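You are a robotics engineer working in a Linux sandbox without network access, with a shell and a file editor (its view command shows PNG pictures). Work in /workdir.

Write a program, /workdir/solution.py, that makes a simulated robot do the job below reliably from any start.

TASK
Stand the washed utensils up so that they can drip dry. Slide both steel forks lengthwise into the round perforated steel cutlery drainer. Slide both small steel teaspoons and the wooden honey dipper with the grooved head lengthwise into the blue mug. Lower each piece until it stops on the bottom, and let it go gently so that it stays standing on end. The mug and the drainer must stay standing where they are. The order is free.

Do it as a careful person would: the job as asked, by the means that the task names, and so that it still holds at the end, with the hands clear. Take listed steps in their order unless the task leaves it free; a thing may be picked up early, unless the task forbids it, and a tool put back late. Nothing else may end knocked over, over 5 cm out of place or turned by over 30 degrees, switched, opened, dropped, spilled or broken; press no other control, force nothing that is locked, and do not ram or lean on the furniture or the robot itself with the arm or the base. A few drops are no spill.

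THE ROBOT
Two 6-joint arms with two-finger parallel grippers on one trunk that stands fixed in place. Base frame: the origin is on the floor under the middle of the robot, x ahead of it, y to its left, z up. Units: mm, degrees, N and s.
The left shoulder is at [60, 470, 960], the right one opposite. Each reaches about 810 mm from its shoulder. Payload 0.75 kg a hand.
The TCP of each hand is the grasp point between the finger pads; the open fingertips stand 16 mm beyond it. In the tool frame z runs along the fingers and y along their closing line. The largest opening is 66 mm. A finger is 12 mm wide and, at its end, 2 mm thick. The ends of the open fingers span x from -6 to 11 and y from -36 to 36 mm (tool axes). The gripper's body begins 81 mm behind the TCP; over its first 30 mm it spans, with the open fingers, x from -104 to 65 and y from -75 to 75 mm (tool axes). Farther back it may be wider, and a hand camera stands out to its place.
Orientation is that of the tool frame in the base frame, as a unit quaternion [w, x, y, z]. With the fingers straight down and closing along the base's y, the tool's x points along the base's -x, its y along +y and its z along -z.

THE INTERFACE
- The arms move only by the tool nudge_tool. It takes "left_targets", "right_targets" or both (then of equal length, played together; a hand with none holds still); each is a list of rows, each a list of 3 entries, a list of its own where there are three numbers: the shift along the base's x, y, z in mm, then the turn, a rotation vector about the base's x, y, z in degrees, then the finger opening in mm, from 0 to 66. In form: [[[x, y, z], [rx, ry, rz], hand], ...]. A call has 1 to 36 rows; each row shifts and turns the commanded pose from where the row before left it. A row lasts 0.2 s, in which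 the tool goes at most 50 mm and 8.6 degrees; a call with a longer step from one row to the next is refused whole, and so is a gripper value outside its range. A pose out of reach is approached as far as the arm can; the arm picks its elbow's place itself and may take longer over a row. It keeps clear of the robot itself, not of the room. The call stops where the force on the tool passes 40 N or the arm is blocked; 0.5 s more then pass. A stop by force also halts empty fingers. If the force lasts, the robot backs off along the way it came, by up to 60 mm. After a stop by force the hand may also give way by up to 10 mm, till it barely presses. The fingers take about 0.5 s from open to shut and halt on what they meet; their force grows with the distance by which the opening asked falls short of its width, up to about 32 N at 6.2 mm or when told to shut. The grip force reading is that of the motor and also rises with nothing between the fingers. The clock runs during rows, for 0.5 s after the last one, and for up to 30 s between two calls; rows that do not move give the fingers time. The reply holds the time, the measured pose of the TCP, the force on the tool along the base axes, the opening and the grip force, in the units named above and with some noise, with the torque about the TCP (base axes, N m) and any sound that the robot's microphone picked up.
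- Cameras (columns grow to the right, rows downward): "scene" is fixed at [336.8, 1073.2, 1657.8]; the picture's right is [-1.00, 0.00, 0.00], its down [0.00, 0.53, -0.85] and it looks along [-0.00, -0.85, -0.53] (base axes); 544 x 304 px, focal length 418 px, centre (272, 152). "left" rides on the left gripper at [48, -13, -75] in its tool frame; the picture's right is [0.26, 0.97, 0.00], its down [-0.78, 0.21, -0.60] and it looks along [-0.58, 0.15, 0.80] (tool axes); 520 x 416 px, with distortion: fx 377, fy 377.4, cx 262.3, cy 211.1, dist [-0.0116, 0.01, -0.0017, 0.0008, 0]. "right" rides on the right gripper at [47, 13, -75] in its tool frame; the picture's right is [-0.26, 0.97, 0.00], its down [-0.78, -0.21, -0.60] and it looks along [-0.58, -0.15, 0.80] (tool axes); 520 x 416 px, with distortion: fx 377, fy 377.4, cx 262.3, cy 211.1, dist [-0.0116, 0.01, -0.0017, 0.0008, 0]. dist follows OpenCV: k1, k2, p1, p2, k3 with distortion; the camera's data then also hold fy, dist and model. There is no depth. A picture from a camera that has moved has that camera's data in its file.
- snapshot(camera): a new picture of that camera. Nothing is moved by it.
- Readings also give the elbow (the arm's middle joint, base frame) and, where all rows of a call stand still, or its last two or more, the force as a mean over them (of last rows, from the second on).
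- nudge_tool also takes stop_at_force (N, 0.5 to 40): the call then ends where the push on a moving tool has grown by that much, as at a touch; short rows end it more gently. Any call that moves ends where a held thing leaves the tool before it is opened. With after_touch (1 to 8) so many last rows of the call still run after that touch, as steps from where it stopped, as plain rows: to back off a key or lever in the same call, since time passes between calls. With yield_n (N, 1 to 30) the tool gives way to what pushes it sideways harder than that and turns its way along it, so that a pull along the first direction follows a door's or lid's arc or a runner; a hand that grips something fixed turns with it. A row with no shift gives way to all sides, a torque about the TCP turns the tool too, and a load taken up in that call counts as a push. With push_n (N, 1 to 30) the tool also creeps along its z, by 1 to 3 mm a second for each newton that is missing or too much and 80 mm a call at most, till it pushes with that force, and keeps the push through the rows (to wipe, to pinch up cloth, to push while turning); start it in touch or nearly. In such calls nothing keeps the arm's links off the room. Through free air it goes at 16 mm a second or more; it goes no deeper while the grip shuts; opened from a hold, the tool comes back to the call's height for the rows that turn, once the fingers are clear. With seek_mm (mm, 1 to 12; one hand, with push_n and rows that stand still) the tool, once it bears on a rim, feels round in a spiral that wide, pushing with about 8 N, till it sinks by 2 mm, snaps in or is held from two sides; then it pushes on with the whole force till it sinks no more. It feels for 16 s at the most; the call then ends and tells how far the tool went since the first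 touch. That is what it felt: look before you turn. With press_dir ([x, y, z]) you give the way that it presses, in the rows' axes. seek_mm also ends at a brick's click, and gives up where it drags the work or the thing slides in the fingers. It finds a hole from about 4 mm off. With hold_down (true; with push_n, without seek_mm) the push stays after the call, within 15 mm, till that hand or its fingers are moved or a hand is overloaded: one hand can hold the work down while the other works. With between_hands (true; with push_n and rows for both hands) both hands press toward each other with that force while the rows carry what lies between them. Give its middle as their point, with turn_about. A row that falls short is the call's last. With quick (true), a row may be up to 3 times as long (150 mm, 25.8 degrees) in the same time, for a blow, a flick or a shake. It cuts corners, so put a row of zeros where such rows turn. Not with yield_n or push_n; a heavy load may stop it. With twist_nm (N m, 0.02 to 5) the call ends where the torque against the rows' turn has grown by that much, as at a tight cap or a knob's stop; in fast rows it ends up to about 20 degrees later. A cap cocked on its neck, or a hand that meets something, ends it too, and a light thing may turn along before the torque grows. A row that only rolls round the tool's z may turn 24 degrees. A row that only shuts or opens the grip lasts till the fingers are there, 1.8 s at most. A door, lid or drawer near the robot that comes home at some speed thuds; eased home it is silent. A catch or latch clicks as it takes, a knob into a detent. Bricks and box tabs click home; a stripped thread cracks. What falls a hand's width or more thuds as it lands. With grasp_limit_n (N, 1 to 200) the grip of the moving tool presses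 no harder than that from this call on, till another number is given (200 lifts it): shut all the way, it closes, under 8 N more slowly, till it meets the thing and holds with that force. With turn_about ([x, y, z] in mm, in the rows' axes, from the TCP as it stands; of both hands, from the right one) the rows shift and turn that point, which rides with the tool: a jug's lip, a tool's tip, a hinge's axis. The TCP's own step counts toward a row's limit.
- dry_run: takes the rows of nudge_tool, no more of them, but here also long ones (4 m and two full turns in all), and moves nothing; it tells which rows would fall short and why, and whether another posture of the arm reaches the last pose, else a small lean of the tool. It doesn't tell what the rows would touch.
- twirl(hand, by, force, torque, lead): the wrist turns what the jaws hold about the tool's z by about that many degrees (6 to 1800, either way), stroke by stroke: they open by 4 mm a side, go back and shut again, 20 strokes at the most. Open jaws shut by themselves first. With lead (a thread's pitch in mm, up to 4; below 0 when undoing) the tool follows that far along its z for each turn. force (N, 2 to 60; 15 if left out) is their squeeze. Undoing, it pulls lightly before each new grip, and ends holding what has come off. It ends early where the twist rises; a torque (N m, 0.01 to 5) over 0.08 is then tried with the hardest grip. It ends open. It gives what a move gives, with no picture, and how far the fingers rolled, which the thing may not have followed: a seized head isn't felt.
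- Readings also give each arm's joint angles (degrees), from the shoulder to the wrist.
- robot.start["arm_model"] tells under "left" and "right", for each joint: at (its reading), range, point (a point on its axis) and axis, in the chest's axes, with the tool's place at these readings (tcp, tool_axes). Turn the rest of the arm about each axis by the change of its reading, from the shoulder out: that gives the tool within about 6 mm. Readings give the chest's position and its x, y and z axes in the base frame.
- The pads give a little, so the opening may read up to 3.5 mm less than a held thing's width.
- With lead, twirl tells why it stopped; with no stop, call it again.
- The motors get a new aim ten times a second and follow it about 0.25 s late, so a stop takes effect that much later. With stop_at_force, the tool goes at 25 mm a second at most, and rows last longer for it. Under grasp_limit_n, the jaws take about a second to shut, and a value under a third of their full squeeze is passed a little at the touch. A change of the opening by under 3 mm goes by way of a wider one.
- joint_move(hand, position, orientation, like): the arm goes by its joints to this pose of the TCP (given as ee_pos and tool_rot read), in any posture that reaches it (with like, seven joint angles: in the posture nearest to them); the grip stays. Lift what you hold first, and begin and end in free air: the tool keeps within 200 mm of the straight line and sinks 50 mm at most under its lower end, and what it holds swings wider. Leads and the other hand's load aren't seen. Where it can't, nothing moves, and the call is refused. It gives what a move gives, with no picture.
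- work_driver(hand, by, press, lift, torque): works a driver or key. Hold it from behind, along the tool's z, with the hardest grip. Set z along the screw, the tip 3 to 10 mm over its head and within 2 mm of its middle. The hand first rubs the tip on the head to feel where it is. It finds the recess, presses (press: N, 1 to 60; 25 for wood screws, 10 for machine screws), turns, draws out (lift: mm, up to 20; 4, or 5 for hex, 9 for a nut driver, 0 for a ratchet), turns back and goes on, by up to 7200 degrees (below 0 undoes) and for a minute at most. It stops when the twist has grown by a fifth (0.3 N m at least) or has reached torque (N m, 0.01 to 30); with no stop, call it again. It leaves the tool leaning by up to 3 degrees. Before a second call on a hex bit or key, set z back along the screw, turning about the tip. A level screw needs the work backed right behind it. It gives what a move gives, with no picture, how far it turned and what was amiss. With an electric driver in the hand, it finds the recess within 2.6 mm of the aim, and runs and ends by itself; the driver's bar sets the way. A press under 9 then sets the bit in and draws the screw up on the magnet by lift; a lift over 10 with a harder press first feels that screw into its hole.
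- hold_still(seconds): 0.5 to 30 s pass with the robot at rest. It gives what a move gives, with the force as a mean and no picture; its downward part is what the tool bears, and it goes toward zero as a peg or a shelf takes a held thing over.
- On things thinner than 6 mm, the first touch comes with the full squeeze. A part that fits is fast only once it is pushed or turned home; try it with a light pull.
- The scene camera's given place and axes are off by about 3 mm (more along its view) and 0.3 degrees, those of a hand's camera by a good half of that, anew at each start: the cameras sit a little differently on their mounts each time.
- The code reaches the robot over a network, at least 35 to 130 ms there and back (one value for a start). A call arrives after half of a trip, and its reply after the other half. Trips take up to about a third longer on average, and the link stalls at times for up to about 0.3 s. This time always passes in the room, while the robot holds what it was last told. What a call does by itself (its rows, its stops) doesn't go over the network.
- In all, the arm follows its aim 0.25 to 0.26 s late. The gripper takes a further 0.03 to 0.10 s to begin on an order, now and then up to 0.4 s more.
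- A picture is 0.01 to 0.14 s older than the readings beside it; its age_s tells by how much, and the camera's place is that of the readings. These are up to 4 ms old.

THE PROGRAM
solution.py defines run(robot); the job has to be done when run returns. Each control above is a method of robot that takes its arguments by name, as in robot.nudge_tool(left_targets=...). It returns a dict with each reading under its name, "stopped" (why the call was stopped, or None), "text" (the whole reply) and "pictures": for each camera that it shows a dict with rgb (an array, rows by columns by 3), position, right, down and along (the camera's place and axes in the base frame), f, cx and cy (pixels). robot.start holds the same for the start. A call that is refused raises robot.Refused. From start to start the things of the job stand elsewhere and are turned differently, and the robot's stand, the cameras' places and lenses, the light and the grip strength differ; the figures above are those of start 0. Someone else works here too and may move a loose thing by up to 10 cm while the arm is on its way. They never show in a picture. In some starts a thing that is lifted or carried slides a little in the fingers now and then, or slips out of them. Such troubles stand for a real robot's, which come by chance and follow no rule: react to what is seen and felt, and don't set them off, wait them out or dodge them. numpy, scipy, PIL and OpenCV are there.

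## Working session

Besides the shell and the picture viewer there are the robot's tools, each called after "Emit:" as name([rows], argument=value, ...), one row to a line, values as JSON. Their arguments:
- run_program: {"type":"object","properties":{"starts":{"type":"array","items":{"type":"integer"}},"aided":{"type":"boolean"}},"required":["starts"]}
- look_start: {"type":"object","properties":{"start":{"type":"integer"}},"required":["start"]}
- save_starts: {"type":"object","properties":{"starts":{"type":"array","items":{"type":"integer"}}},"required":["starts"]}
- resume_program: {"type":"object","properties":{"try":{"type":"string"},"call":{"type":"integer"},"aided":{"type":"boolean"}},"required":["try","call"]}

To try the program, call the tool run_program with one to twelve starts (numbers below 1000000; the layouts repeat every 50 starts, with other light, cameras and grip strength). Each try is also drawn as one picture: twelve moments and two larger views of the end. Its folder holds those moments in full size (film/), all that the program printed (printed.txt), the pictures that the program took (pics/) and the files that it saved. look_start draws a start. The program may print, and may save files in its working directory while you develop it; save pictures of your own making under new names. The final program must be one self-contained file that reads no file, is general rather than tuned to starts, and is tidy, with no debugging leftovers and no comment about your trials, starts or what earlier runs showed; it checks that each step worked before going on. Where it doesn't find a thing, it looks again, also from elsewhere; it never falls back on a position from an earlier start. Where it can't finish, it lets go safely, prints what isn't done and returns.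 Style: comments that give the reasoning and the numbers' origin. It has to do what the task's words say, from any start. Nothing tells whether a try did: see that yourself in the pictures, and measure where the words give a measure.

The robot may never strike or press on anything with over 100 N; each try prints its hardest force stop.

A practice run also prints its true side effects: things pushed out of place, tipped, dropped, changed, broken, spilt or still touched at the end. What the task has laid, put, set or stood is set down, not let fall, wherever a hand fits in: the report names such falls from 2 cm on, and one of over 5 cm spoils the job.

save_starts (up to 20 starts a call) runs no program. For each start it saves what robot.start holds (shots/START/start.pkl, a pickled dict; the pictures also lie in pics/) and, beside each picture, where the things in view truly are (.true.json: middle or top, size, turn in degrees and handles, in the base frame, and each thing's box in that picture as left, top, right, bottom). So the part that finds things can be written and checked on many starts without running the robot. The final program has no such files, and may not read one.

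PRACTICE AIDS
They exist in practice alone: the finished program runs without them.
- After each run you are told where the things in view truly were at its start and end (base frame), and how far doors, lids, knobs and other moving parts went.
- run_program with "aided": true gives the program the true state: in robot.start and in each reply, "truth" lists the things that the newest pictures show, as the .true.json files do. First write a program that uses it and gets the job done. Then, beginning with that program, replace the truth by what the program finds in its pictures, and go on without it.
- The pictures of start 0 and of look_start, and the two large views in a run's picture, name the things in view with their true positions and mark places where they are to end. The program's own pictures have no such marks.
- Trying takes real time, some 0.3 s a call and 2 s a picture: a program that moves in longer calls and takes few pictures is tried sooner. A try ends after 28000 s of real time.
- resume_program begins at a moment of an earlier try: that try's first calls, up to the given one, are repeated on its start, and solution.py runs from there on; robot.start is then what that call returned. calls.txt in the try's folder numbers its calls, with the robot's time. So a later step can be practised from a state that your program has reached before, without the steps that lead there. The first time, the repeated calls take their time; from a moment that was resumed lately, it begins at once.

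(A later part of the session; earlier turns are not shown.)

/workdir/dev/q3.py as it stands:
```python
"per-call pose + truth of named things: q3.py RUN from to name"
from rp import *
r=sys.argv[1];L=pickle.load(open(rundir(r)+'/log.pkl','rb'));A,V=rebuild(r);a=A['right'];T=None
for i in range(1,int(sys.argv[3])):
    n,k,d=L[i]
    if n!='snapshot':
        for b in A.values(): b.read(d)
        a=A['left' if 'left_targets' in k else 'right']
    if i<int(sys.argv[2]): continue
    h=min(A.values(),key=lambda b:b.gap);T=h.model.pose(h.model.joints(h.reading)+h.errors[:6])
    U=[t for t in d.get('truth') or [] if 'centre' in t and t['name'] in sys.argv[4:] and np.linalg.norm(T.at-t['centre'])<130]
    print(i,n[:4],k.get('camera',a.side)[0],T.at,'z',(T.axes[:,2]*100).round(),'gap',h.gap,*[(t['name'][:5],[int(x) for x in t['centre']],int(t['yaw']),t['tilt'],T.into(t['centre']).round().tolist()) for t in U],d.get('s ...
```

Emit:
run_program(starts=[6,12,14,16], aided=true)

```text
start 6: the program ran to its end; ended at 1593 s after 736 calls; force stops 0; side effects: none; picture: runs/016_start6/film.png
truly, at the start (base frame, mm): fork middle [289.0, -336.0, 911.0], turned -83.0 degrees; fork middle [355.0, -330.0, 911.0], turned -90.0 degrees; teaspoon middle [279.0, 157.0, 907.0], turned 88.0 degrees; small spoon middle [359.0, 184.0, 902.0], turned 0.0 degrees; honey dipper middle [419.0, -278.0, 909.0], turned 0.0 degrees; black plate middle [469.0, -29.0, 1168.0], turned -80.0 degrees; mug middle [347.0, -127.0, 947.0], turned 83.0 degrees; drinking glass middle [505.0, -103.0, 1034.0], turned -89.0 degrees; drinking glass middle [541.0, 63.0, 1034.0], turned -10.0 degrees; cutlery drainer middle [560.0, -229.0, 967.0], turned -72.0 degrees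; deep bowl middle [570.0, -12.0, 1158.0], turned -77.0 degrees; dish cloth middle [567.0, -364.0, 910.0], its own corners [[466.0, -320.0, 903.0], [474.0, -417.0, 912.0], [664.0, -380.0, 919.0], [662.0, -334.0, 903.0]], 39% lying open; drinking glass middle [573.0, -91.0, 1034.0], turned -69.0 degrees; bamboo dish rack middle [601.0, -6.0, 1021.0], turned -80.0 degrees; nylon fork middle [650.0, -214.0, 998.0], turned -21.0 degrees; flowered plate middle [617.0, -3.0, 1183.0], turned -77.0 degrees
truly, at the end (base frame, mm): fork middle [555.0, -272.0, 999.0], turned 82.0 degrees; fork middle [523.0, -240.0, 998.0], turned 18.0 degrees; teaspoon middle [343.0, -169.0, 973.0], turned 85.0 degrees; small spoon middle [333.0, -165.0, 973.0], turned 47.0 degrees; honey dipper middle [400.0, -284.0, 909.0], turned -1.0 degrees; mug middle [347.0, -127.0, 947.0], turned 83.0 degrees; dish cloth middle [567.0, -364.0, 910.0], its own corners [[466.0, -320.0, 903.0], [474.0, -418.0, 912.0], [664.0, -380.0, 919.0], [662.0, -334.0, 903.0]], 39% lying open; cutlery drainer middle [560.0, -229.0, 967.0], turned -72.0 degrees; drinking glass middle [520.0, -105.0, 1034.0], turned -90.0 degrees; black plate middle [484.0, -31.0, 1167.0], turned -81.0 degrees; nylon fork middle [650.0, -213.0, 998.0], turned -21.0 degrees; drinking glass middle [588.0, -95.0, 1034.0], turned -70.0 degrees
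truly, parts that move: pan cupboard door turns from 0 (shut) to 92 (open) degrees: 0 at the start, 0 to 0 on the way, 0 at the end
Setback: there is no room for the left hand at the mug.
Setback: the left arm was stopped: stopped in row 13 (left hand): the arm was blocked; the commanded pose is now the measured one.
Setback: the left arm was stopped: stopped in row 21 (left hand): the arm was blocked; the commanded pose is now the measured one.
Setback: there is no room for the right hand at the mug.
Setback: there is no room for the right hand at the mug.
Setback: there is no room for the right hand at the mug.
Setback: there is no room for the right hand at the mug.
Not done: a honey dipper is not standing in the mug.

start 12: the program crashed; ended at 488 s after 280 calls; force stops 0; side effects: teaspoon on the floor; picture: runs/016_start12/film.png
truly, at the start (base frame, mm): fork middle [345.0, -280.0, 911.0], turned -90.0 degrees; cutlery drainer top [610.0, -178.0, 903.0], turned -90.0 degrees; fork middle [405.0, -280.0, 911.0], turned -90.0 degrees; teaspoon middle [372.0, 106.0, 907.0], turned 17.0 degrees; small spoon middle [409.0, 234.0, 902.0], turned 0.0 degrees; honey dipper middle [469.0, -228.0, 909.0], turned 0.0 degrees; mug middle [349.0, -50.0, 947.0], turned 104.0 degrees; black plate middle [519.0, 21.0, 1168.0], turned -80.0 degrees; drinking glass middle [555.0, -53.0, 1034.0], turned -89.0 degrees; cutlery drainer middle [610.0, -179.0, 967.0], turned -72.0 degrees; drinking glass middle [591.0, 113.0, 1034.0], turned -10.0 degrees; dish cloth middle [617.0, -314.0, 910.0], its own corners [[516.0, -270.0, 903.0], [524.0, -367.0, 912.0], [714.0, -330.0, 919.0], [712.0, -284.0, 903.0]], 39% lying open; drinking glass middle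 [623.0, -41.0, 1034.0], turned -69.0 degrees; deep bowl middle [620.0, 38.0, 1158.0], turned -77.0 degrees; bamboo dish rack middle [651.0, 44.0, 1021.0], turned -80.0 degrees; utensil pot middle [709.0, -138.0, 963.0], turned -90.0 degrees
truly, at the end (base frame, mm): fork middle [345.0, -275.0, 911.0], turned -90.0 degrees; fork middle [596.0, -222.0, 999.0], turned 84.0 degrees; teaspoon middle [233.0, 262.0, 8.0], turned -178.0 degrees; mug top [353.0, -67.0, 907.0], turned 104.0 degrees; small spoon middle [352.0, -91.0, 974.0], turned 69.0 degrees; honey dipper middle [469.0, -228.0, 909.0], turned 0.0 degrees; mug middle [349.0, -50.0, 947.0], turned 104.0 degrees; black plate middle [519.0, 21.0, 1168.0], turned -80.0 degrees; drinking glass middle [555.0, -53.0, 1034.0], turned -89.0 degrees; drinking glass middle [623.0, -41.0, 1034.0], turned -69.0 degrees; deep bowl middle [620.0, 38.0, 1158.0], turned -77.0 degrees; drinking glass middle [591.0, 113.0, 1034.0], turned -10.0 degrees; bamboo dish rack middle [651.0, 44.0, 1021.0], turned -80.0 degrees; cutlery drainer middle [613.0, -184.0, 967.0], turned -77.0 degrees; utensil pot middle [709.0, -138.0, 963.0], turned -90.0 degrees; dish cloth middle [612.0, -326.0, 910.0], its own corners [[509.0, -289.0, 903.0], [523.0, -386.0, 915.0], [711.0, -333.0, 918.0], [705.0, -286.0, 903.0]], 39% lying open
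truly, parts that move: tap spout turns from -15 (shut) to 50 (open) degrees: 0 at the start, 0 to 0 on the way, 0 at the end; pan cupboard door turns from 0 (shut) to 92 (open) degrees: 0 at the start, 0 to 0 on the way, 0 at the end
Setback: the right arm was stopped: stopped in row 8 (right hand): the held thing left the tool; the commanded pose is now the measured one.
Setback: the teaspoon is no longer where it was seen.
Setback: the left arm was stopped: stopped in row 24 (left hand): the held thing left the tool; the commanded pose is now the measured one.
Setback: there is no room for the right hand at the teaspoon.
Traceback (most recent call last):
  File "solution.py", line 1438, in work
    self.take(arm, piece)
    ~~~~~~~~~^^^^^^^^^^^^
  File "solution.py", line 1308, in take
    raise Setback(f"there is no room for the {arm.side} hand at the {shape.name}")
<run_path>.Setback: there is no room for the right hand at the teaspoon

During handling of the above exception, another exception occurred:

Traceback (most recent call last):
  File "solution.py", line 1487, in run
    try: _run(_Rec(robot))
         ~~~~^^^^^^^^^^^^^
  File "solution.py", line 1462, in run
    job.work()
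    ~~~~~~~~^^
  File "solution.py", line 1444, in work
    persist(self.recover, arm, vessel)
    ~~~~~~~^^^^^^^^^^^^^^^^^^^^^^^^^^^
  File "solution.py", line 1453, in persist
    return step(*arguments)
  File "solution.py", line 1374, in recover
    arm.set_fingers(max(arm.gap, RELEASE_OPENING))
    ~~~~~~~~~~~~~~~^^^^^^^^^^^^^^^^^^^^^^^^^^^^^^^
  File "solution.py", line 836, in set_fingers
    self.send(self.still(3))
    ~~~~~~~~~^^^^^^^^^^^^^^^
  File "solution.py", line 823, in send
    reply = self.robot.nudge_tool(**{self.side + "_targets": rows[first:first + 36]})
  File "solution.py", line 1483, in f
    d=getattr(s._r,n)(**k);_LOG.append((n,k,_slim(d)));return d
Refused: 66.1 is not a number from 0 to 66

start 14: the program crashed; ended at 658 s after 353 calls; force stops 0; side effects: honey dipper is still touched; picture: runs/016_start14/film.png
truly, at the start (base frame, mm): fork middle [345.0, -230.0, 911.0], turned -90.0 degrees; fork middle [424.0, -160.0, 911.0], turned -90.0 degrees; teaspoon middle [357.0, 231.0, 907.0], turned 91.0 degrees; small spoon middle [409.0, 284.0, 902.0], turned 0.0 degrees; honey dipper middle [469.0, -178.0, 909.0], turned 0.0 degrees; mug middle [354.0, 40.0, 947.0], turned -33.0 degrees; black plate middle [519.0, 71.0, 1168.0], turned -80.0 degrees; drinking glass middle [555.0, -3.0, 1034.0], turned -89.0 degrees; drinking glass middle [591.0, 163.0, 1034.0], turned -10.0 degrees; cutlery drainer middle [582.0, -143.0, 967.0], turned -97.0 degrees; deep bowl middle [620.0, 88.0, 1158.0], turned -77.0 degrees; drinking glass middle [623.0, 9.0, 1034.0], turned -69.0 degrees; bamboo dish rack middle [651.0, 94.0, 1021.0], turned -80.0 degrees; flowered plate middle [667.0, 97.0, 1183.0], turned -77.0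 degrees; drinking glass middle [692.0, 21.0, 1034.0], turned -51.0 degrees; grey-rimmed plate middle [695.0, 106.0, 1158.0], turned -78.0 degrees
truly, at the end (base frame, mm): fork middle [576.0, -188.0, 999.0], turned 83.0 degrees; fork middle [397.0, -107.0, 911.0], turned 128.0 degrees; teaspoon middle [325.0, 25.0, 975.0], turned 72.0 degrees; mug top [339.0, 50.0, 907.0], turned -33.0 degrees; small spoon middle [368.0, 47.0, 974.0], turned 85.0 degrees; honey dipper middle [446.0, -98.0, 1287.0], turned 28.0 degrees; black plate middle [519.0, 71.0, 1168.0], turned -80.0 degrees; deep bowl middle [620.0, 88.0, 1158.0], turned -77.0 degrees; drinking glass middle [555.0, -3.0, 1034.0], turned -89.0 degrees; flowered plate middle [667.0, 97.0, 1183.0], turned -77.0 degrees; drinking glass middle [623.0, 9.0, 1034.0], turned -69.0 degrees; grey-rimmed plate middle [695.0, 106.0, 1158.0], turned -78.0 degrees; mug middle [354.0, 40.0, 947.0], turned -33.0 degrees; drinking glass middle [692.0, 21.0, 1034.0], turned -51.0 degrees; bamboo dish rack middle [651.0, 94.0, 1021.0], turned -80.0 degrees; dinner plate middle [765.0, 113.0, 1193.0], turned -80.0 degrees
truly, parts that move: tap spout turns from -15 (shut) to 50 (open) degrees: 0 at the start, 0 to 0 on the way, 0 at the end; pan cupboard door turns from 0 (shut) to 92 (open) degrees: 0 at the start, 0 to 0 on the way, 0 at the end
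Setback: the right arm was stopped: stopped in row 8 (right hand): the held thing left the tool; the commanded pose is now the measured one.
Setback: the honey dipper is no longer where it was seen.
Setback: there is no room for the left hand at the honey dipper.
Traceback (most recent call last):
  File "solution.py", line 1487, in run
    try: _run(_Rec(robot))
         ~~~~^^^^^^^^^^^^^
  File "solution.py", line 1462, in run
    job.work()
    ~~~~~~~~^^
  File "solution.py", line 1439, in work
    self.place(arm, vessel)
    ~~~~~~~~~~^^^^^^^^^^^^^
  File "solution.py", line 1336, in place
    self.poise(arm, vessel, swings, blocked)
    ~~~~~~~~~~^^^^^^^^^^^^^^^^^^^^^^^^^^^^^^
  File "solution.py", line 1318, in poise
    self.travel(arm, stance.shifted((vessel.depth + ENTRY) * UP))
    ~~~~~~~~~~~^^^^^^^^^^^^^^^^^^^^^^^^^^^^^^^^^^^^^^^^^^^^^^^^^^
  File "solution.py", line 1137, in travel
    arm.follow(self.room.route(arm, goal))
    ~~~~~~~~~~^^^^^^^^^^^^^^^^^^^^^^^^^^^^
  File "solution.py", line 816, in follow
    self.send(rows + self.still(1))
    ~~~~~~~~~^^^^^^^^^^^^^^^^^^^^^^
  File "solution.py", line 824, in send
    self.read(reply)
    ~~~~~~~~~^^^^^^^
  File "solution.py", line 783, in read
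    self.body = self.balls(self.tool, self.gap)
                           ^^^^^^^^^
  File "solution.py", line 787, in tool
    return self.model.pose(self.model.joints(self.reading) + self.errors[:6])
                           ~~~~~~~~~~~~~~~~~~~~~~~~~~~~~~~~^~~~~~~~~~~~~~~~~
TypeError: unsupported operand type(s) for +: 'NoneType' and 'float'

start 16: the program ran to its end; ended at 675 s after 351 calls; force stops 0; side effects: none; picture: runs/016_start16/film.png
truly, at the start (base frame, mm): fork middle [330.0, -284.0, 911.0], turned 77.0 degrees; fork middle [427.0, -286.0, 911.0], turned 90.0 degrees; teaspoon middle [367.0, 83.0, 907.0], turned -11.0 degrees; small spoon middle [409.0, 234.0, 902.0], turned 0.0 degrees; honey dipper middle [469.0, -228.0, 909.0], turned 0.0 degrees; mug middle [349.0, -96.0, 947.0], turned -93.0 degrees; black plate middle [519.0, 21.0, 1168.0], turned -80.0 degrees; cutlery drainer middle [558.0, -202.0, 967.0], turned -180.0 degrees; drinking glass middle [555.0, -53.0, 1034.0], turned -89.0 degrees; drinking glass middle [591.0, 113.0, 1034.0], turned -10.0 degrees; dish cloth middle [617.0, -314.0, 910.0], its own corners [[516.0, -270.0, 903.0], [524.0, -367.0, 912.0], [714.0, -330.0, 919.0], [712.0, -284.0, 903.0]], 39% lying open; drinking glass middle [623.0, -41.0, 1034.0], turned -69.0 degrees; deep bowl middle [620.0, 38.0, 1158.0], turned -77.0 degrees; nylon fork middle [700.0, -164.0, 998.0], turned -21.0 degrees; bamboo dish rack middle [651.0, 44.0, 1021.0], turned -80.0 degrees; flowered plate middle [667.0, 47.0, 1183.0], turned -77.0 degrees
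truly, at the end (base frame, mm): fork middle [510.0, -201.0, 999.0], turned 0.0 degrees; cutlery drainer top [554.0, -205.0, 903.0], turned 157.0 degrees; fork middle [582.0, -224.0, 995.0], turned 168.0 degrees; teaspoon middle [379.0, -86.0, 975.0], turned 172.0 degrees; mug top [350.0, -78.0, 907.0], turned -93.0 degrees; small spoon middle [343.0, -102.0, 972.0], turned -26.0 degrees; honey dipper middle [356.0, -50.0, 985.0], turned -75.0 degrees; cutlery drainer middle [553.0, -206.0, 967.0], turned 175.0 degrees; mug middle [349.0, -96.0, 947.0], turned -93.0 degrees; black plate middle [519.0, 21.0, 1168.0], turned -80.0 degrees; drinking glass middle [591.0, 113.0, 1034.0], turned -10.0 degrees; dish cloth middle [617.0, -314.0, 910.0], its own corners [[516.0, -270.0, 903.0], [524.0, -367.0, 912.0], [714.0, -330.0, 919.0], [712.0, -284.0, 903.0]], 39% lying open
truly, parts that move: pan cupboard door turns from 0 (shut) to 92 (open) degrees: 0 at the start, 0 to 0 on the way, 0 at the end
All five pieces were stood up.
```

```bash
cd /workdir; grep -v -e down -e looked -e fits -e refit runs/016_start12/notes.txt | sed -e 's/  */ /g' | cut -c1-260; python3 dev/ev.py 016:12 all | cut -c1-150
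```

```text
[39] calibration 0.45 [ 0.1 -0.8 0.1 0.1 -1.4 1. -0.6 1. -0. 0.4 0.1 0.1] [-1.7 1.3 0. 1.7 -1.9 -5.8 0.1 -3. 4. -0.1 0.1 0.1]
[39] ===== fork right [ 350. -278.4 908.8] 0.44
[45] inspected drainer [ 613.5 -177.3 1039.5] None []
[45] grasp fork 20 0 0 37.0 0.0
[56] sink [11.4 9.4 7.6 4.8 3.3 3.2 3.2] [ 0.9 -0.3 3.2] 6.74
[58] gap 10.4 10.76
[58] raising 62 18 0 57.76 38.45
[59] SETBACK the right arm was stopped: stopped in row 8 (right hand): the held thing left the tool; the commanded pose is now the measured one 0.0
[79] found [('fork', np.float64(0.47), array([ 349.8, -274. , 909. ])), ('fork', np.float64(0.41), array([ 410.2, -278.2, 909.9])), ('honey dipper', np.float64(0.41), array([ 474.2, -222.6, 912.6])), ('teaspoon', np.float64(0.41), array([414.8, 241.9, 910.2]))
[79] ===== fork right [ 410.2 -278.2 909.9] 0.41
[85] inspected drainer [ 613.5 -177.8 1038.8] None []
[85] grasp fork 20 0 0 45.67 0.0
[95] sink [9.5 7.4 4.5 2.8 2.6 2.6] [-0. -0.9 2.6] 5.65
[97] gap 10.4 10.76
[97] raising 62 -18 1 66.29 32.69
[98] stance 84 180 0 15 [ -1.7 -16.2 0. ] 34.4 489.24 27.63 24.84
[111] watched 4 [ 9.6 9.4 -16.2] [ 8.7 -1.5 0. ] 0.31 [ 0.2 -0. -12.3]
[111] stance 84 180 0 15 [ -1.7 -16.2 0. ] 34.4 489.24 22.28 25.14
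[131] sink [11.4 11.2 9.9 7.4 3.1 1.9 -1.5 -2.6 -3.9 -5.6 -5.9 -6.4] [-1.7 -1.2 -6.4] 9.65
[141] inspected drainer [ 616.3 -181.9 1039.3] None [('fork', 0.23, array([-15.4, -32.1, -37.2]))]
[141] ===== teaspoon left [413.6 238.5 889.1] 0.41
[148] inspected mug [370.6 -64. 983.8] 105.0 []
[148] grasp teaspoon 26 0 -4 14.05 1.79
[158] sink [11.3 9.1 7.1 4.4 4.3 4.3] [0.7 0.7 4.3] 5.52
[160] gap 8.4 8.67
[160] raising 62 -18 0 25.0 28.21
[161] stance -24 0 0 19 [-0.2 0.1 0. ] 18.19 459.48 8.36 33.33
[172] watched 4 [-13.4 -0.9 15.3] [-8.2 -3.8 0. ] 0.31 [-1.2 -0. 23.8]
[172] stance -24 270 0 19 [1.1 2.4 0. ] 14.62 492.96 13.15 30.73
[182] watched 4 [ 0. 0. 15.6] [-18.8 -2.2 0. ] 0.25 [-1.5 -0. -4.8]
[182] stance -24 270 0 19 [1.1 2.4 0. ] 14.62 492.96 10.33 30.22
[200] sink [13.4 10.1 7.2 5.6 3. 0.9 -1.9 -4.6 -7.4 -9.2] [ 3.7 2.5 -9.2] -0.07
[210] inspected mug [372.3 -61.6 979.7] 105.0 [('teaspoon', 0.27, array([ -3.9, -21.4, -24.5]))]
[210] ===== teaspoon left [380.6 109.9 897.3] 0.29
[210] grasp teaspoon 14 0 -4 21.16 0.17
[212] SETBACK the teaspoon is no longer where it was seen 30.0
[232] found [('fork', np.float64(0.53), array([ 361.2, -266.9, 897.4])), ('honey dipper', np.float64(0.38), array([ 478.9, -215.1, 900.6])), ('teaspoon', np.float64(0.32), array([395.9, 191.8, 894.3])), ('fork', np.float64(0.22), array([ 364.4, -381.1, 913. ])
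[232] ===== teaspoon left [395.9 191.8 894.3] 0.32
[238] inspected mug [371.4 -63.1 980.8] 105.0 [('teaspoon', 0.25, array([ -4.7, -21.8, -23.1]))]
[238] grasp teaspoon 14 0 0 41.66 0.0
[248] sink [11.7 8.2 5.9 4. 3.9 4.1] [1.2 0.5 4.1] 4.84
[250] gap 8.1 8.45
[250] raising 62 -36 1 28.34 41.13
[251] stance -24 0 8 15 [12.5 -0.6 0. ] 8.0 6.75 11.76 33.22
[252] SETBACK the left arm was stopped: stopped in row 24 (left hand): the held thing left the tool; the commanded pose is now the measured one 0.0
[272] found [('fork', np.float64(0.45), array([ 361. , -266.9, 897.9])), ('honey dipper', np.float64(0.34), array([ 476.6, -214.1, 904.5])), ('fork', np.float64(0.21), array([ 361.9, -371.4, 921.1]))]
[272] ===== teaspoon right [414.8 241.9 910.2] 0.41
[279] inspected mug [ 355.4 -66.3 1000.4] 105.0 [('teaspoon', 0.21, array([ -1.3, -21.1, -24.3]))]
[279] grasp teaspoon none
[279] grasp teaspoon none
[279] grasp teaspoon none
[279] SETBACK there is no room for the right hand at the teaspoon 66.1
016_start12
   59 98.7 stopped in row 8 (right hand): the held thing left the tool; the commanded pose is now the measured one
   59 98.7 in hand fork [-71.7  -3.7  10.6] -> [-82.2  -9.4  46.1] gap 0.0
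   60 100.9 MOVED fork 5 [ 345. -275.  911.] -90.0 0 hands [88, 679]
   129 228.1 MOVED cutlery drainer 5 [ 613. -183.  968.] -76.0 0 hands [118, 680]
   133 232.8 MOVED fork 218 [ 596. -222.  999.] 84.0 112 hands [69, 695]Traceback (most recent call last):
  File "/workdir/dev/ev.py", line 25, in <module>
    if len(kn)>=(2 if u['name']=='fork' else 1) and u['name']!='drinking glass' and (len(sys.argv)>2 or u['name'] not in N[:4] or c[2]<950): print('  ',i,t,'MOVED',u['name'],round(dist),c,u['yaw'],u['tilt'],'hands',[round(np.linalg.norm(a.reading.at-c)) for a in A.values()])
                                                                                                                                                                                            ~^^^^^^^
KeyError: 'yaw'
```

```bash
cd /workdir; sed -i "s/c,u\['yaw'\],u\['tilt'\]/c,u.get('yaw'),u.get('tilt')/" dev/ev.py; python3 dev/ev.py 016:12 all | cut -c1-130 | tail -n +7; python3 dev/q3.py 016:12 160 204 "small spoon" | cut -c1-130 | awk 'NR<5 || NR==13 || NR==14|| NR==15 || NR==24 || NR>37';  python3 dev/q3.py 016:12 97 135 fork | cut -c1-130 | awk 'NR<4 || NR==16 || NR>22'
```

```text
   135 235.9 MOVED dish cloth 9 [ 614. -323.  910.] None None hands [161, 816]
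   142 251.6 MOVED dish cloth 4 [ 612. -326.  910.] None None hands [425, 818]
   162 288.3 in hand small spoon [-32.9  14.   12.8] -> [-37.2 -16.1  -5. ] gap 8.4
   163 294.3 in hand small spoon [-37.2 -16.1  -5. ] -> [-29.7  10.7  -0.6] gap 8.4
   191 342.6 MOVED small spoon 346 [350. -93. 997.] 69.0 162 hands [364, 47]
   192 343.6 MOVED small spoon 4 [350. -92. 993.] 69.0 162 hands [367, 47]
   194 345.7 MOVED small spoon 4 [351. -91. 989.] 69.0 162 hands [370, 47]
   196 347.7 MOVED small spoon 5 [351. -92. 984.] 69.0 162 hands [372, 47]
   198 349.7 MOVED small spoon 6 [352. -92. 978.] 69.0 162 hands [375, 48]
   200 351.6 MOVED small spoon 4 [352. -91. 974.] 69.0 162 hands [378, 47]
   211 375.0 MOVED teaspoon 79 [388. 183. 907.] 24.0 13 hands [654, 130]
   251 434.4 in hand teaspoon [-38.6  -1.9  -0.5] -> [-38.7  15.5  18.9] gap 1.4
   252 440.8 stopped in row 24 (left hand): the held thing left the tool; the commanded pose is now the measured one
   252 440.8 MOVED teaspoon 706 [202. 129. 222.] -125.0 40 hands [1101, 955]
   253 442.2 MOVED teaspoon 254 [233. 262.   8.] -178.0 176 hands [1350, 1169]
160 nudg l [418.3 200.  906.4] z [   7.    0. -100.] gap 8.4 ('small', [409, 235, 902], 0, 89, [-35.0, 9.0, 4.0]) 
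161 nudg l [ 416.2  267.3 1052.1] z [ 40. -81. -43.] gap 8.4 ('small', [408, 267, 1015], 21, 150, [-33.0, 14.0, 13.0]) 
162 nudg l [ 350.8  -83.6 1221.6] z [ 60. -59. -54.] gap 8.4 ('small', [371, -87, 1257], -112, 50, [-37.0, -16.0, -5.0]) 
163 nudg l [ 393.5  -81.9 1142.6] z [ 90. -31. -32.] gap 8.4 ('small', [381, -87, 1114], 69, 170, [-30.0, 11.0, -1.0]) 
172 nudg r [ 392.8  -74.6 1160.4] z [ 90. -33. -30.] gap 8.4 ('small', [380, -81, 1132], 68, 171, [-30.0, 11.0, -1.0]) 
173 nudg l [ 350.4  -87.4 1157.5] z [ 94. -29. -15.] gap 8.4 ('small', [348, -83, 1133], 69, 162, [-25.0, 5.0, 0.0]) 
174 nudg r [ 350.1  -87.7 1156. ] z [ 94. -29. -15.] gap 8.4 ('small', [348, -83, 1132], 69, 161, [-24.0, 4.0, 0.0]) 
183 nudg l [ 349.1  -92.1 1156.9] z [ 95. -30. -11.] gap 8.4 ('small', [348, -89, 1133], 69, 162, [-24.0, 5.0, 1.0]) 
197 nudg l [ 352.6  -89.7 1004.7] z [ 95. -30. -11.] gap 8.4 ('small', [352, -92, 981], 69, 162, [-22.0, 10.0, 3.0]) 
198 nudg l [ 352.8  -89.1 1002. ] z [ 95. -30. -11.] gap 8.4 ('small', [352, -92, 978], 69, 162, [-22.0, 11.0, 3.0]) 
199 nudg l [352.6 -89.1 999.2] z [ 95. -30. -11.] gap 8.4 ('small', [352, -91, 976], 69, 162, [-21.0, 9.0, 2.0]) 
200 nudg l [352.6 -89.  997.5] z [ 95. -30. -11.] gap 8.4 ('small', [352, -91, 974], 69, 162, [-21.0, 10.0, 3.0]) 
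201 nudg l [352.7 -89.  997.3] z [ 95. -30. -11.] gap 8.4 ('small', [352, -91, 974], 69, 161, [-21.0, 10.0, 2.0]) 
202 nudg l [352.6 -89.  997.2] z [ 95. -30. -11.] gap 12.3 ('small', [352, -91, 974], 69, 161, [-21.0, 10.0, 2.0]) 
203 nudg l [352.6 -89.  997. ] z [ 95. -30. -11.] gap 24.4 ('small', [352, -91, 974], 69, 161, [-21.0, 10.0, 2.0]) 
97 nudg r [ 407.  -209.3  921.2] z [  -1.    0. -100.] gap 10.4 ('fork', [345, -275, 911], -90, 0, [-66.0, -62.0, 11.0]) ('fork', 
98 nudg r [ 412.8 -206.  1106.7] z [-31.  85. -44.] gap 10.4 ('fork', [407, -236, 1038], -94, 63, [-75.0, -2.0, 6.0]) 
99 nudg r [ 611.2 -252.6 1261. ] z [13. 93. 34.] gap 10.4 ('fork', [612, -229, 1191], 88, 107, [-74.0, -1.0, -2.0]) 
112 nudg r [ 597.8 -249.2 1263.2] z [11. 91. 40.] gap 10.4 ('fork', [599, -221, 1195], 87, 111, [-74.0, -1.0, -2.0]) 
119 nudg r [ 596.1 -248.3 1094.2] z [ 9. 91. 41.] gap 10.4 ('fork', [595, -220, 1026], 88, 112, [-74.0, -3.0, -2.0]) 
120 nudg r [ 597.5 -249.1 1084.2] z [10. 91. 40.] gap 10.4 ('fork', [597, -221, 1016], 86, 111, [-74.0, -4.0, -2.0]) 
121 nudg r [ 597.1 -249.2 1084. ] z [ 9. 91. 41.] gap 10.4 ('fork', [597, -221, 1016], 85, 111, [-74.0, -3.0, -2.0]) 
122 nudg r [ 597.2 -249.3 1082.7] z [ 9. 91. 41.] gap 10.4 ('fork', [597, -221, 1015], 85, 111, [-73.0, -4.0, -2.0]) 
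123 nudg r [ 596.8 -249.5 1080.2] z [ 9. 91. 41.] gap 10.4 ('fork', [597, -221, 1013], 85, 111, [-73.0, -3.0, -2.0]) 
124 nudg r [ 597.5 -249.3 1075.9] z [ 9. 91. 41.] gap 10.4 ('fork', [597, -221, 1008], 85, 111, [-73.0, -4.0, -2.0]) 
125 nudg r [ 597.  -249.4 1074.6] z [ 9. 91. 41.] gap 10.4 ('fork', [597, -221, 1007], 85, 111, [-73.0, -4.0, -2.0]) 
126 nudg r [ 597.5 -249.6 1071.3] z [10. 91. 41.] gap 10.4 ('fork', [597, -221, 1004], 85, 111, [-73.0, -4.0, -1.0]) 
127 nudg r [ 597.1 -249.7 1070.2] z [ 9. 91. 41.] gap 10.4 ('fork', [597, -221, 1003], 85, 111, [-73.0, -4.0, -1.0]) 
128 nudg r [ 597.1 -249.6 1068.9] z [ 9. 91. 41.] gap 10.4 ('fork', [597, -221, 1001], 85, 112, [-74.0, -4.0, -2.0]) 
129 nudg r [ 595.9 -250.1 1067.2] z [ 9. 91. 41.] gap 10.4 ('fork', [596, -221, 1000], 84, 112, [-73.0, -4.0, -1.0]) 
130 nudg r [ 595.6 -250.2 1066.9] z [ 9. 91. 41.] gap 10.4 ('fork', [596, -221, 1000], 83, 112, [-73.0, -4.0, -1.0]) 
131 nudg r [ 595.4 -250.4 1066.4] z [ 9. 91. 41.] gap 10.4 ('fork', [596, -222, 999], 83, 112, [-73.0, -4.0, -2.0]) 
132 nudg r [ 596.8 -250.9 1066.6] z [ 9. 90. 42.] gap 10.4 ('fork', [597, -222, 999], 85, 112, [-73.0, -3.0, -2.0]) 
133 nudg r [ 596.9 -250.9 1067.1] z [ 9. 91. 41.] gap 14.6 ('fork', [596, -222, 999], 84, 112, [-74.0, -5.0, -2.0]) 
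134 nudg r [ 596.9 -250.9 1067.4] z [ 9. 90. 42.] gap 24.4 ('fork', [596, -222, 999], 84, 112, [-74.0, -5.0, -2.0]) 
```

```bash
cd /workdir; cat > dev/n.sh <<'E'
#!/bin/sh
# n.sh RUN:START [regex to keep]  -> condensed notes
grep -E "${2:-=====|SETBACK|BLOCKED|watched|stance|grasp|spot|gap|calib}" /workdir/runs/$(echo $1 | sed 's/:/_start/')/notes.txt | sed -e 's/  */ /g; s/np.float64//g; s/array//g; s/\[ /[/g; s/ \]/]/g; s/; the commanded.*one//' | cut -c1-${3:-130}
E
chmod +x dev/n.sh; dev/n.sh 016:6 | head -48; dev/n.sh 016:14 "=====|SETBACK|watched|stance|calib"; dev/n.sh 016:16 "watched|stance|calib"
```

```text
[39] calibration 0.43 [0.8 0.5 -0. -0.7 -2.1 -1.3 0.4 1.2 0.5 -0. 0.1 0.] [-0.7 -0. 0.3 0.4 -0. 4.6 0.2 0.2 0.3 -0. 0.1 0.]
[39] ===== fork right [293.5 -333.5 903.1] 0.43
[45] grasp fork 20 0 0 38.45 0.0
[57] gap 10.8 10.76
[58] stance 72 180 0 15 [-5. -15.5 0.] 34.4 492.27 14.93 31.29
[71] watched 4 [4.3 1.1 3.9] [0.6 1.3 0.] 0.32 [-2.2 0. 3.9]
[71] stance 84 180 0 15 [-1.7 -16.2 0.] 34.4 489.24 18.53 25.22
[96] ===== fork right [359.9 -327.9 902.7] 0.45
[96] grasp fork 30 0 -4 13.96 1.62
[108] gap 10.0 10.5
[109] stance 60 150 -16 15 [-18.2 5.9 0.] 21.32 7.01 9.59 38.5
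[121] watched 4 [4.3 2. 4.5] [-6.4 5.6 -0.] 0.34 [0.4 -0. 6.7]
[121] stance 36 150 -8 15 [-15. 5.6 0.] 26.34 4.12 13.55 17.29
[147] ===== teaspoon left [278.8 159.8 908.1] 0.51
[155] grasp teaspoon 14 0 0 47.28 0.0
[170] gap 8.4 8.45
[171] stance -36 0 0 12 [13.5 -9.8 0.] 7.38 463.49 13.45 15.9
[182] watched 4 [-2. -2.7 -0.9] [-0.1 2. -0.] 0.35 [4.9 0. -4.4]
[182] stance -36 0 0 15 [9.7 -7.1 0.] 10.26 461.72 8.53 14.45
[189] BLOCKED
[190] stance -48 330 -8 19 [-3.1 -7. 0.] 7.56 490.11 9.45 13.0
[202] watched 4 [-2.8 2.8 -1.2] [0.9 -2.6 -0.] 0.26 [0.1 0. 0.]
[202] stance -48 330 -8 19 [-3.1 -7. 0.] 7.56 490.11 9.35 13.01
[228] ===== teaspoon left [357.5 187.1 900.6] 0.53
[228] grasp teaspoon 26 0 -4 14.62 1.58
[241] gap 8.4 8.67
[242] stance -12 90 16 19 [-9.6 -1.9 0.] 13.96 7.3 6.91 18.46
[254] watched 4 [-1.5 -2.7 -2.1] [-2.2 3.5 -0.] 0.34 [4.6 0. -0.3]
[254] stance none
[254] SETBACK there is no room for the left hand at the mug 8.4
[290] ===== teaspoon left [294.6 -55.6 904.2] 0.49
[297] grasp teaspoon 14 0 -8 23.54 0.66
[312] gap 8.4 8.63
[313] stance -48 0 8 9 [14.7 -9.5 0.] 6.11 2.6 11.55 20.62
[325] watched 4 [0.4 -3.4 -2.7] [-3.4 4.6 -0.] 0.34 [6.7 -0. -15.3]
[325] stance -48 300 -16 19 [-7.3 6.4 0.] 11.95 6.42 7.47 24.13
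[351] ===== honey dipper right [422.8 -274.1 905.3] 0.5
[359] grasp honey dipper 42 0 8 14.17 2.62
[371] gap 6.8 7.4
[372] stance 48 60 8 12 [-8.1 10.3 0.] 5.7 -0.28 6.09 16.12
[385] watched 4 [-0.3 4.8 -1.5] [7.3 -2. -0.] 0.39 [5.1 0. -2.7]
[385] stance none
[385] SETBACK there is no room for the right hand at the mug 6.8
[418] ===== honey dipper right [410.9 -276.4 905.6] 0.52
[424] grasp honey dipper 42 0 4 16.27 2.06
[437] gap 7.0 7.4
[438] stance 36 60 16 12 [-10.1 10.4 0.] 4.89 0.91 6.54 26.97
[452] watched 4 [0. 6.4 -1.] [5.5 -4.2 -0.] 0.36 [6.5 0. -2.3]
[39] calibration 0.53 [0.7 0.1 -0.5 -1.6 0.3 -0.8 -0.5 -0.4 -3.4 -0. 0.1 0.1] [0.9 0.1 0.1 -3.3 0.1 1.6 -1.1 -0. -0.9 -0. -0. -0.]
[39] ===== fork right [344.4 -230.1 907.6] 0.45
[59] stance 84 180 0 15 [-1.7 -16.2 0.] 34.4 489.24 23.18 29.67
[71] watched 4 [2.2 3.4 2.4] [0.8 2. 0.] 0.36 [-3.1 -0. 10.1]
[71] stance 84 180 0 15 [-1.7 -16.2 0.] 34.4 489.24 30.27 31.4
[97] ===== fork right [423.1 -158.8 909.7] 0.32
[111] stance 72 90 0 15 [-12.5 4.1 0.] 19.25 9.58 12.95 37.46
[112] SETBACK the right arm was stopped: stopped in row 8 (right hand): the held thing left the tool 0.0
[138] ===== teaspoon left [355.8 236. 908.7] 0.55
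[160] stance -96 0 0 15 [-1.3 -12. 0.] 10.26 488.15 15.58 41.74
[173] watched 4 [-1.7 -5.4 2.1] [2.8 -7.3 -0.] 0.34 [3.7 0. -1.8]
[173] stance -108 0 0 15 [-3.7 -11.4 0.] 10.26 492.3 11.03 50.56
[198] ===== teaspoon left [406.8 288.5 903.] 0.47
[213] stance 0 0 8 15 [7.6 4.5 0.] 10.86 7.18 5.34 48.55
[224] watched 4 [0. -4.9 6.] [0. -1.4 0.] 0.23 [-1.7 -0. 13.7]
[224] stance -12 0 8 12 [12.9 1.9 0.] 8.59 8.54 12.61 44.3
[249] ===== honey dipper right [491. -179.9 901.7] 0.28
[259] SETBACK the honey dipper is no longer where it was seen 30.0
[279] ===== honey dipper left [467.9 -174.8 912.] 0.4
[286] SETBACK there is no room for the left hand at the honey dipper 66.0
[306] ===== honey dipper right [490.7 -180.1 901.5] 0.27
[352] stance 36 90 0 15 [-4.7 6.4 0.] 9.44 6.52 23.33 31.14
[39] calibration 0.49 [0.1 -0.4 -0.2 -0.3 -0.9 2.5 -0.2 0.9 2.2 0. 0.1 0.1] [-1. 0.1 -0.2 1.2 -0.8 2. -3. 0.6 0.8 -0.1 0.1 0.1]
[59] stance 0 180 0 15 [-16.3 0. 0.] 34.4 510.92 16.02 40.15
[71] watched 4 [4.6 5.3 -6.9] [3.1 -0.7 0.] 0.26 [-4.4 -0. -2.7]
[71] stance 0 180 0 15 [-16.3 0. 0.] 34.4 510.92 16.55 40.12
[111] stance 0 270 0 15 [-0. -13.1 0.] 19.25 7.69 12.04 26.64
[123] watched 4 [6.6 4.3 -8.5] [4.1 0.3 0.] 0.25 [-5.3 -0. 5.5]
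[123] stance 0 270 0 15 [-0. -13.1 0.] 19.25 7.69 17.87 25.72
[172] stance -96 0 0 19 [0. 0.3 0.] 18.19 485.77 8.66 31.31
[184] watched 4 [-6.4 -3.6 6.9] [3.5 -1. -0.] 0.27 [2.1 -0. -0.2]
[184] stance -96 0 0 19 [0. 0.3 0.] 18.19 485.77 6.63 31.11
[222] stance -12 0 0 12 [16.3 -3.5 0.] 7.38 5.5 10.9 22.83
[233] watched 4 [-4.4 -4.3 6.8] [1.1 3.9 -0.] 0.4 [1.1 -0. -3.2]
[233] stance -12 0 0 12 [16.3 -3.5 0.] 7.38 5.5 10.06 22.73
[311] stance 24 60 0 12 [1.3 12.6 0.] 6.01 0.59 21.03 37.09
[323] watched 4 [7. 5.4 -6.8] [-0.4 -0.6 0.] 0.38 [-1. -0. 6.7]
[323] stance 24 60 0 12 [1.3 12.6 0.] 6.01 0.59 25.06 37.18
```

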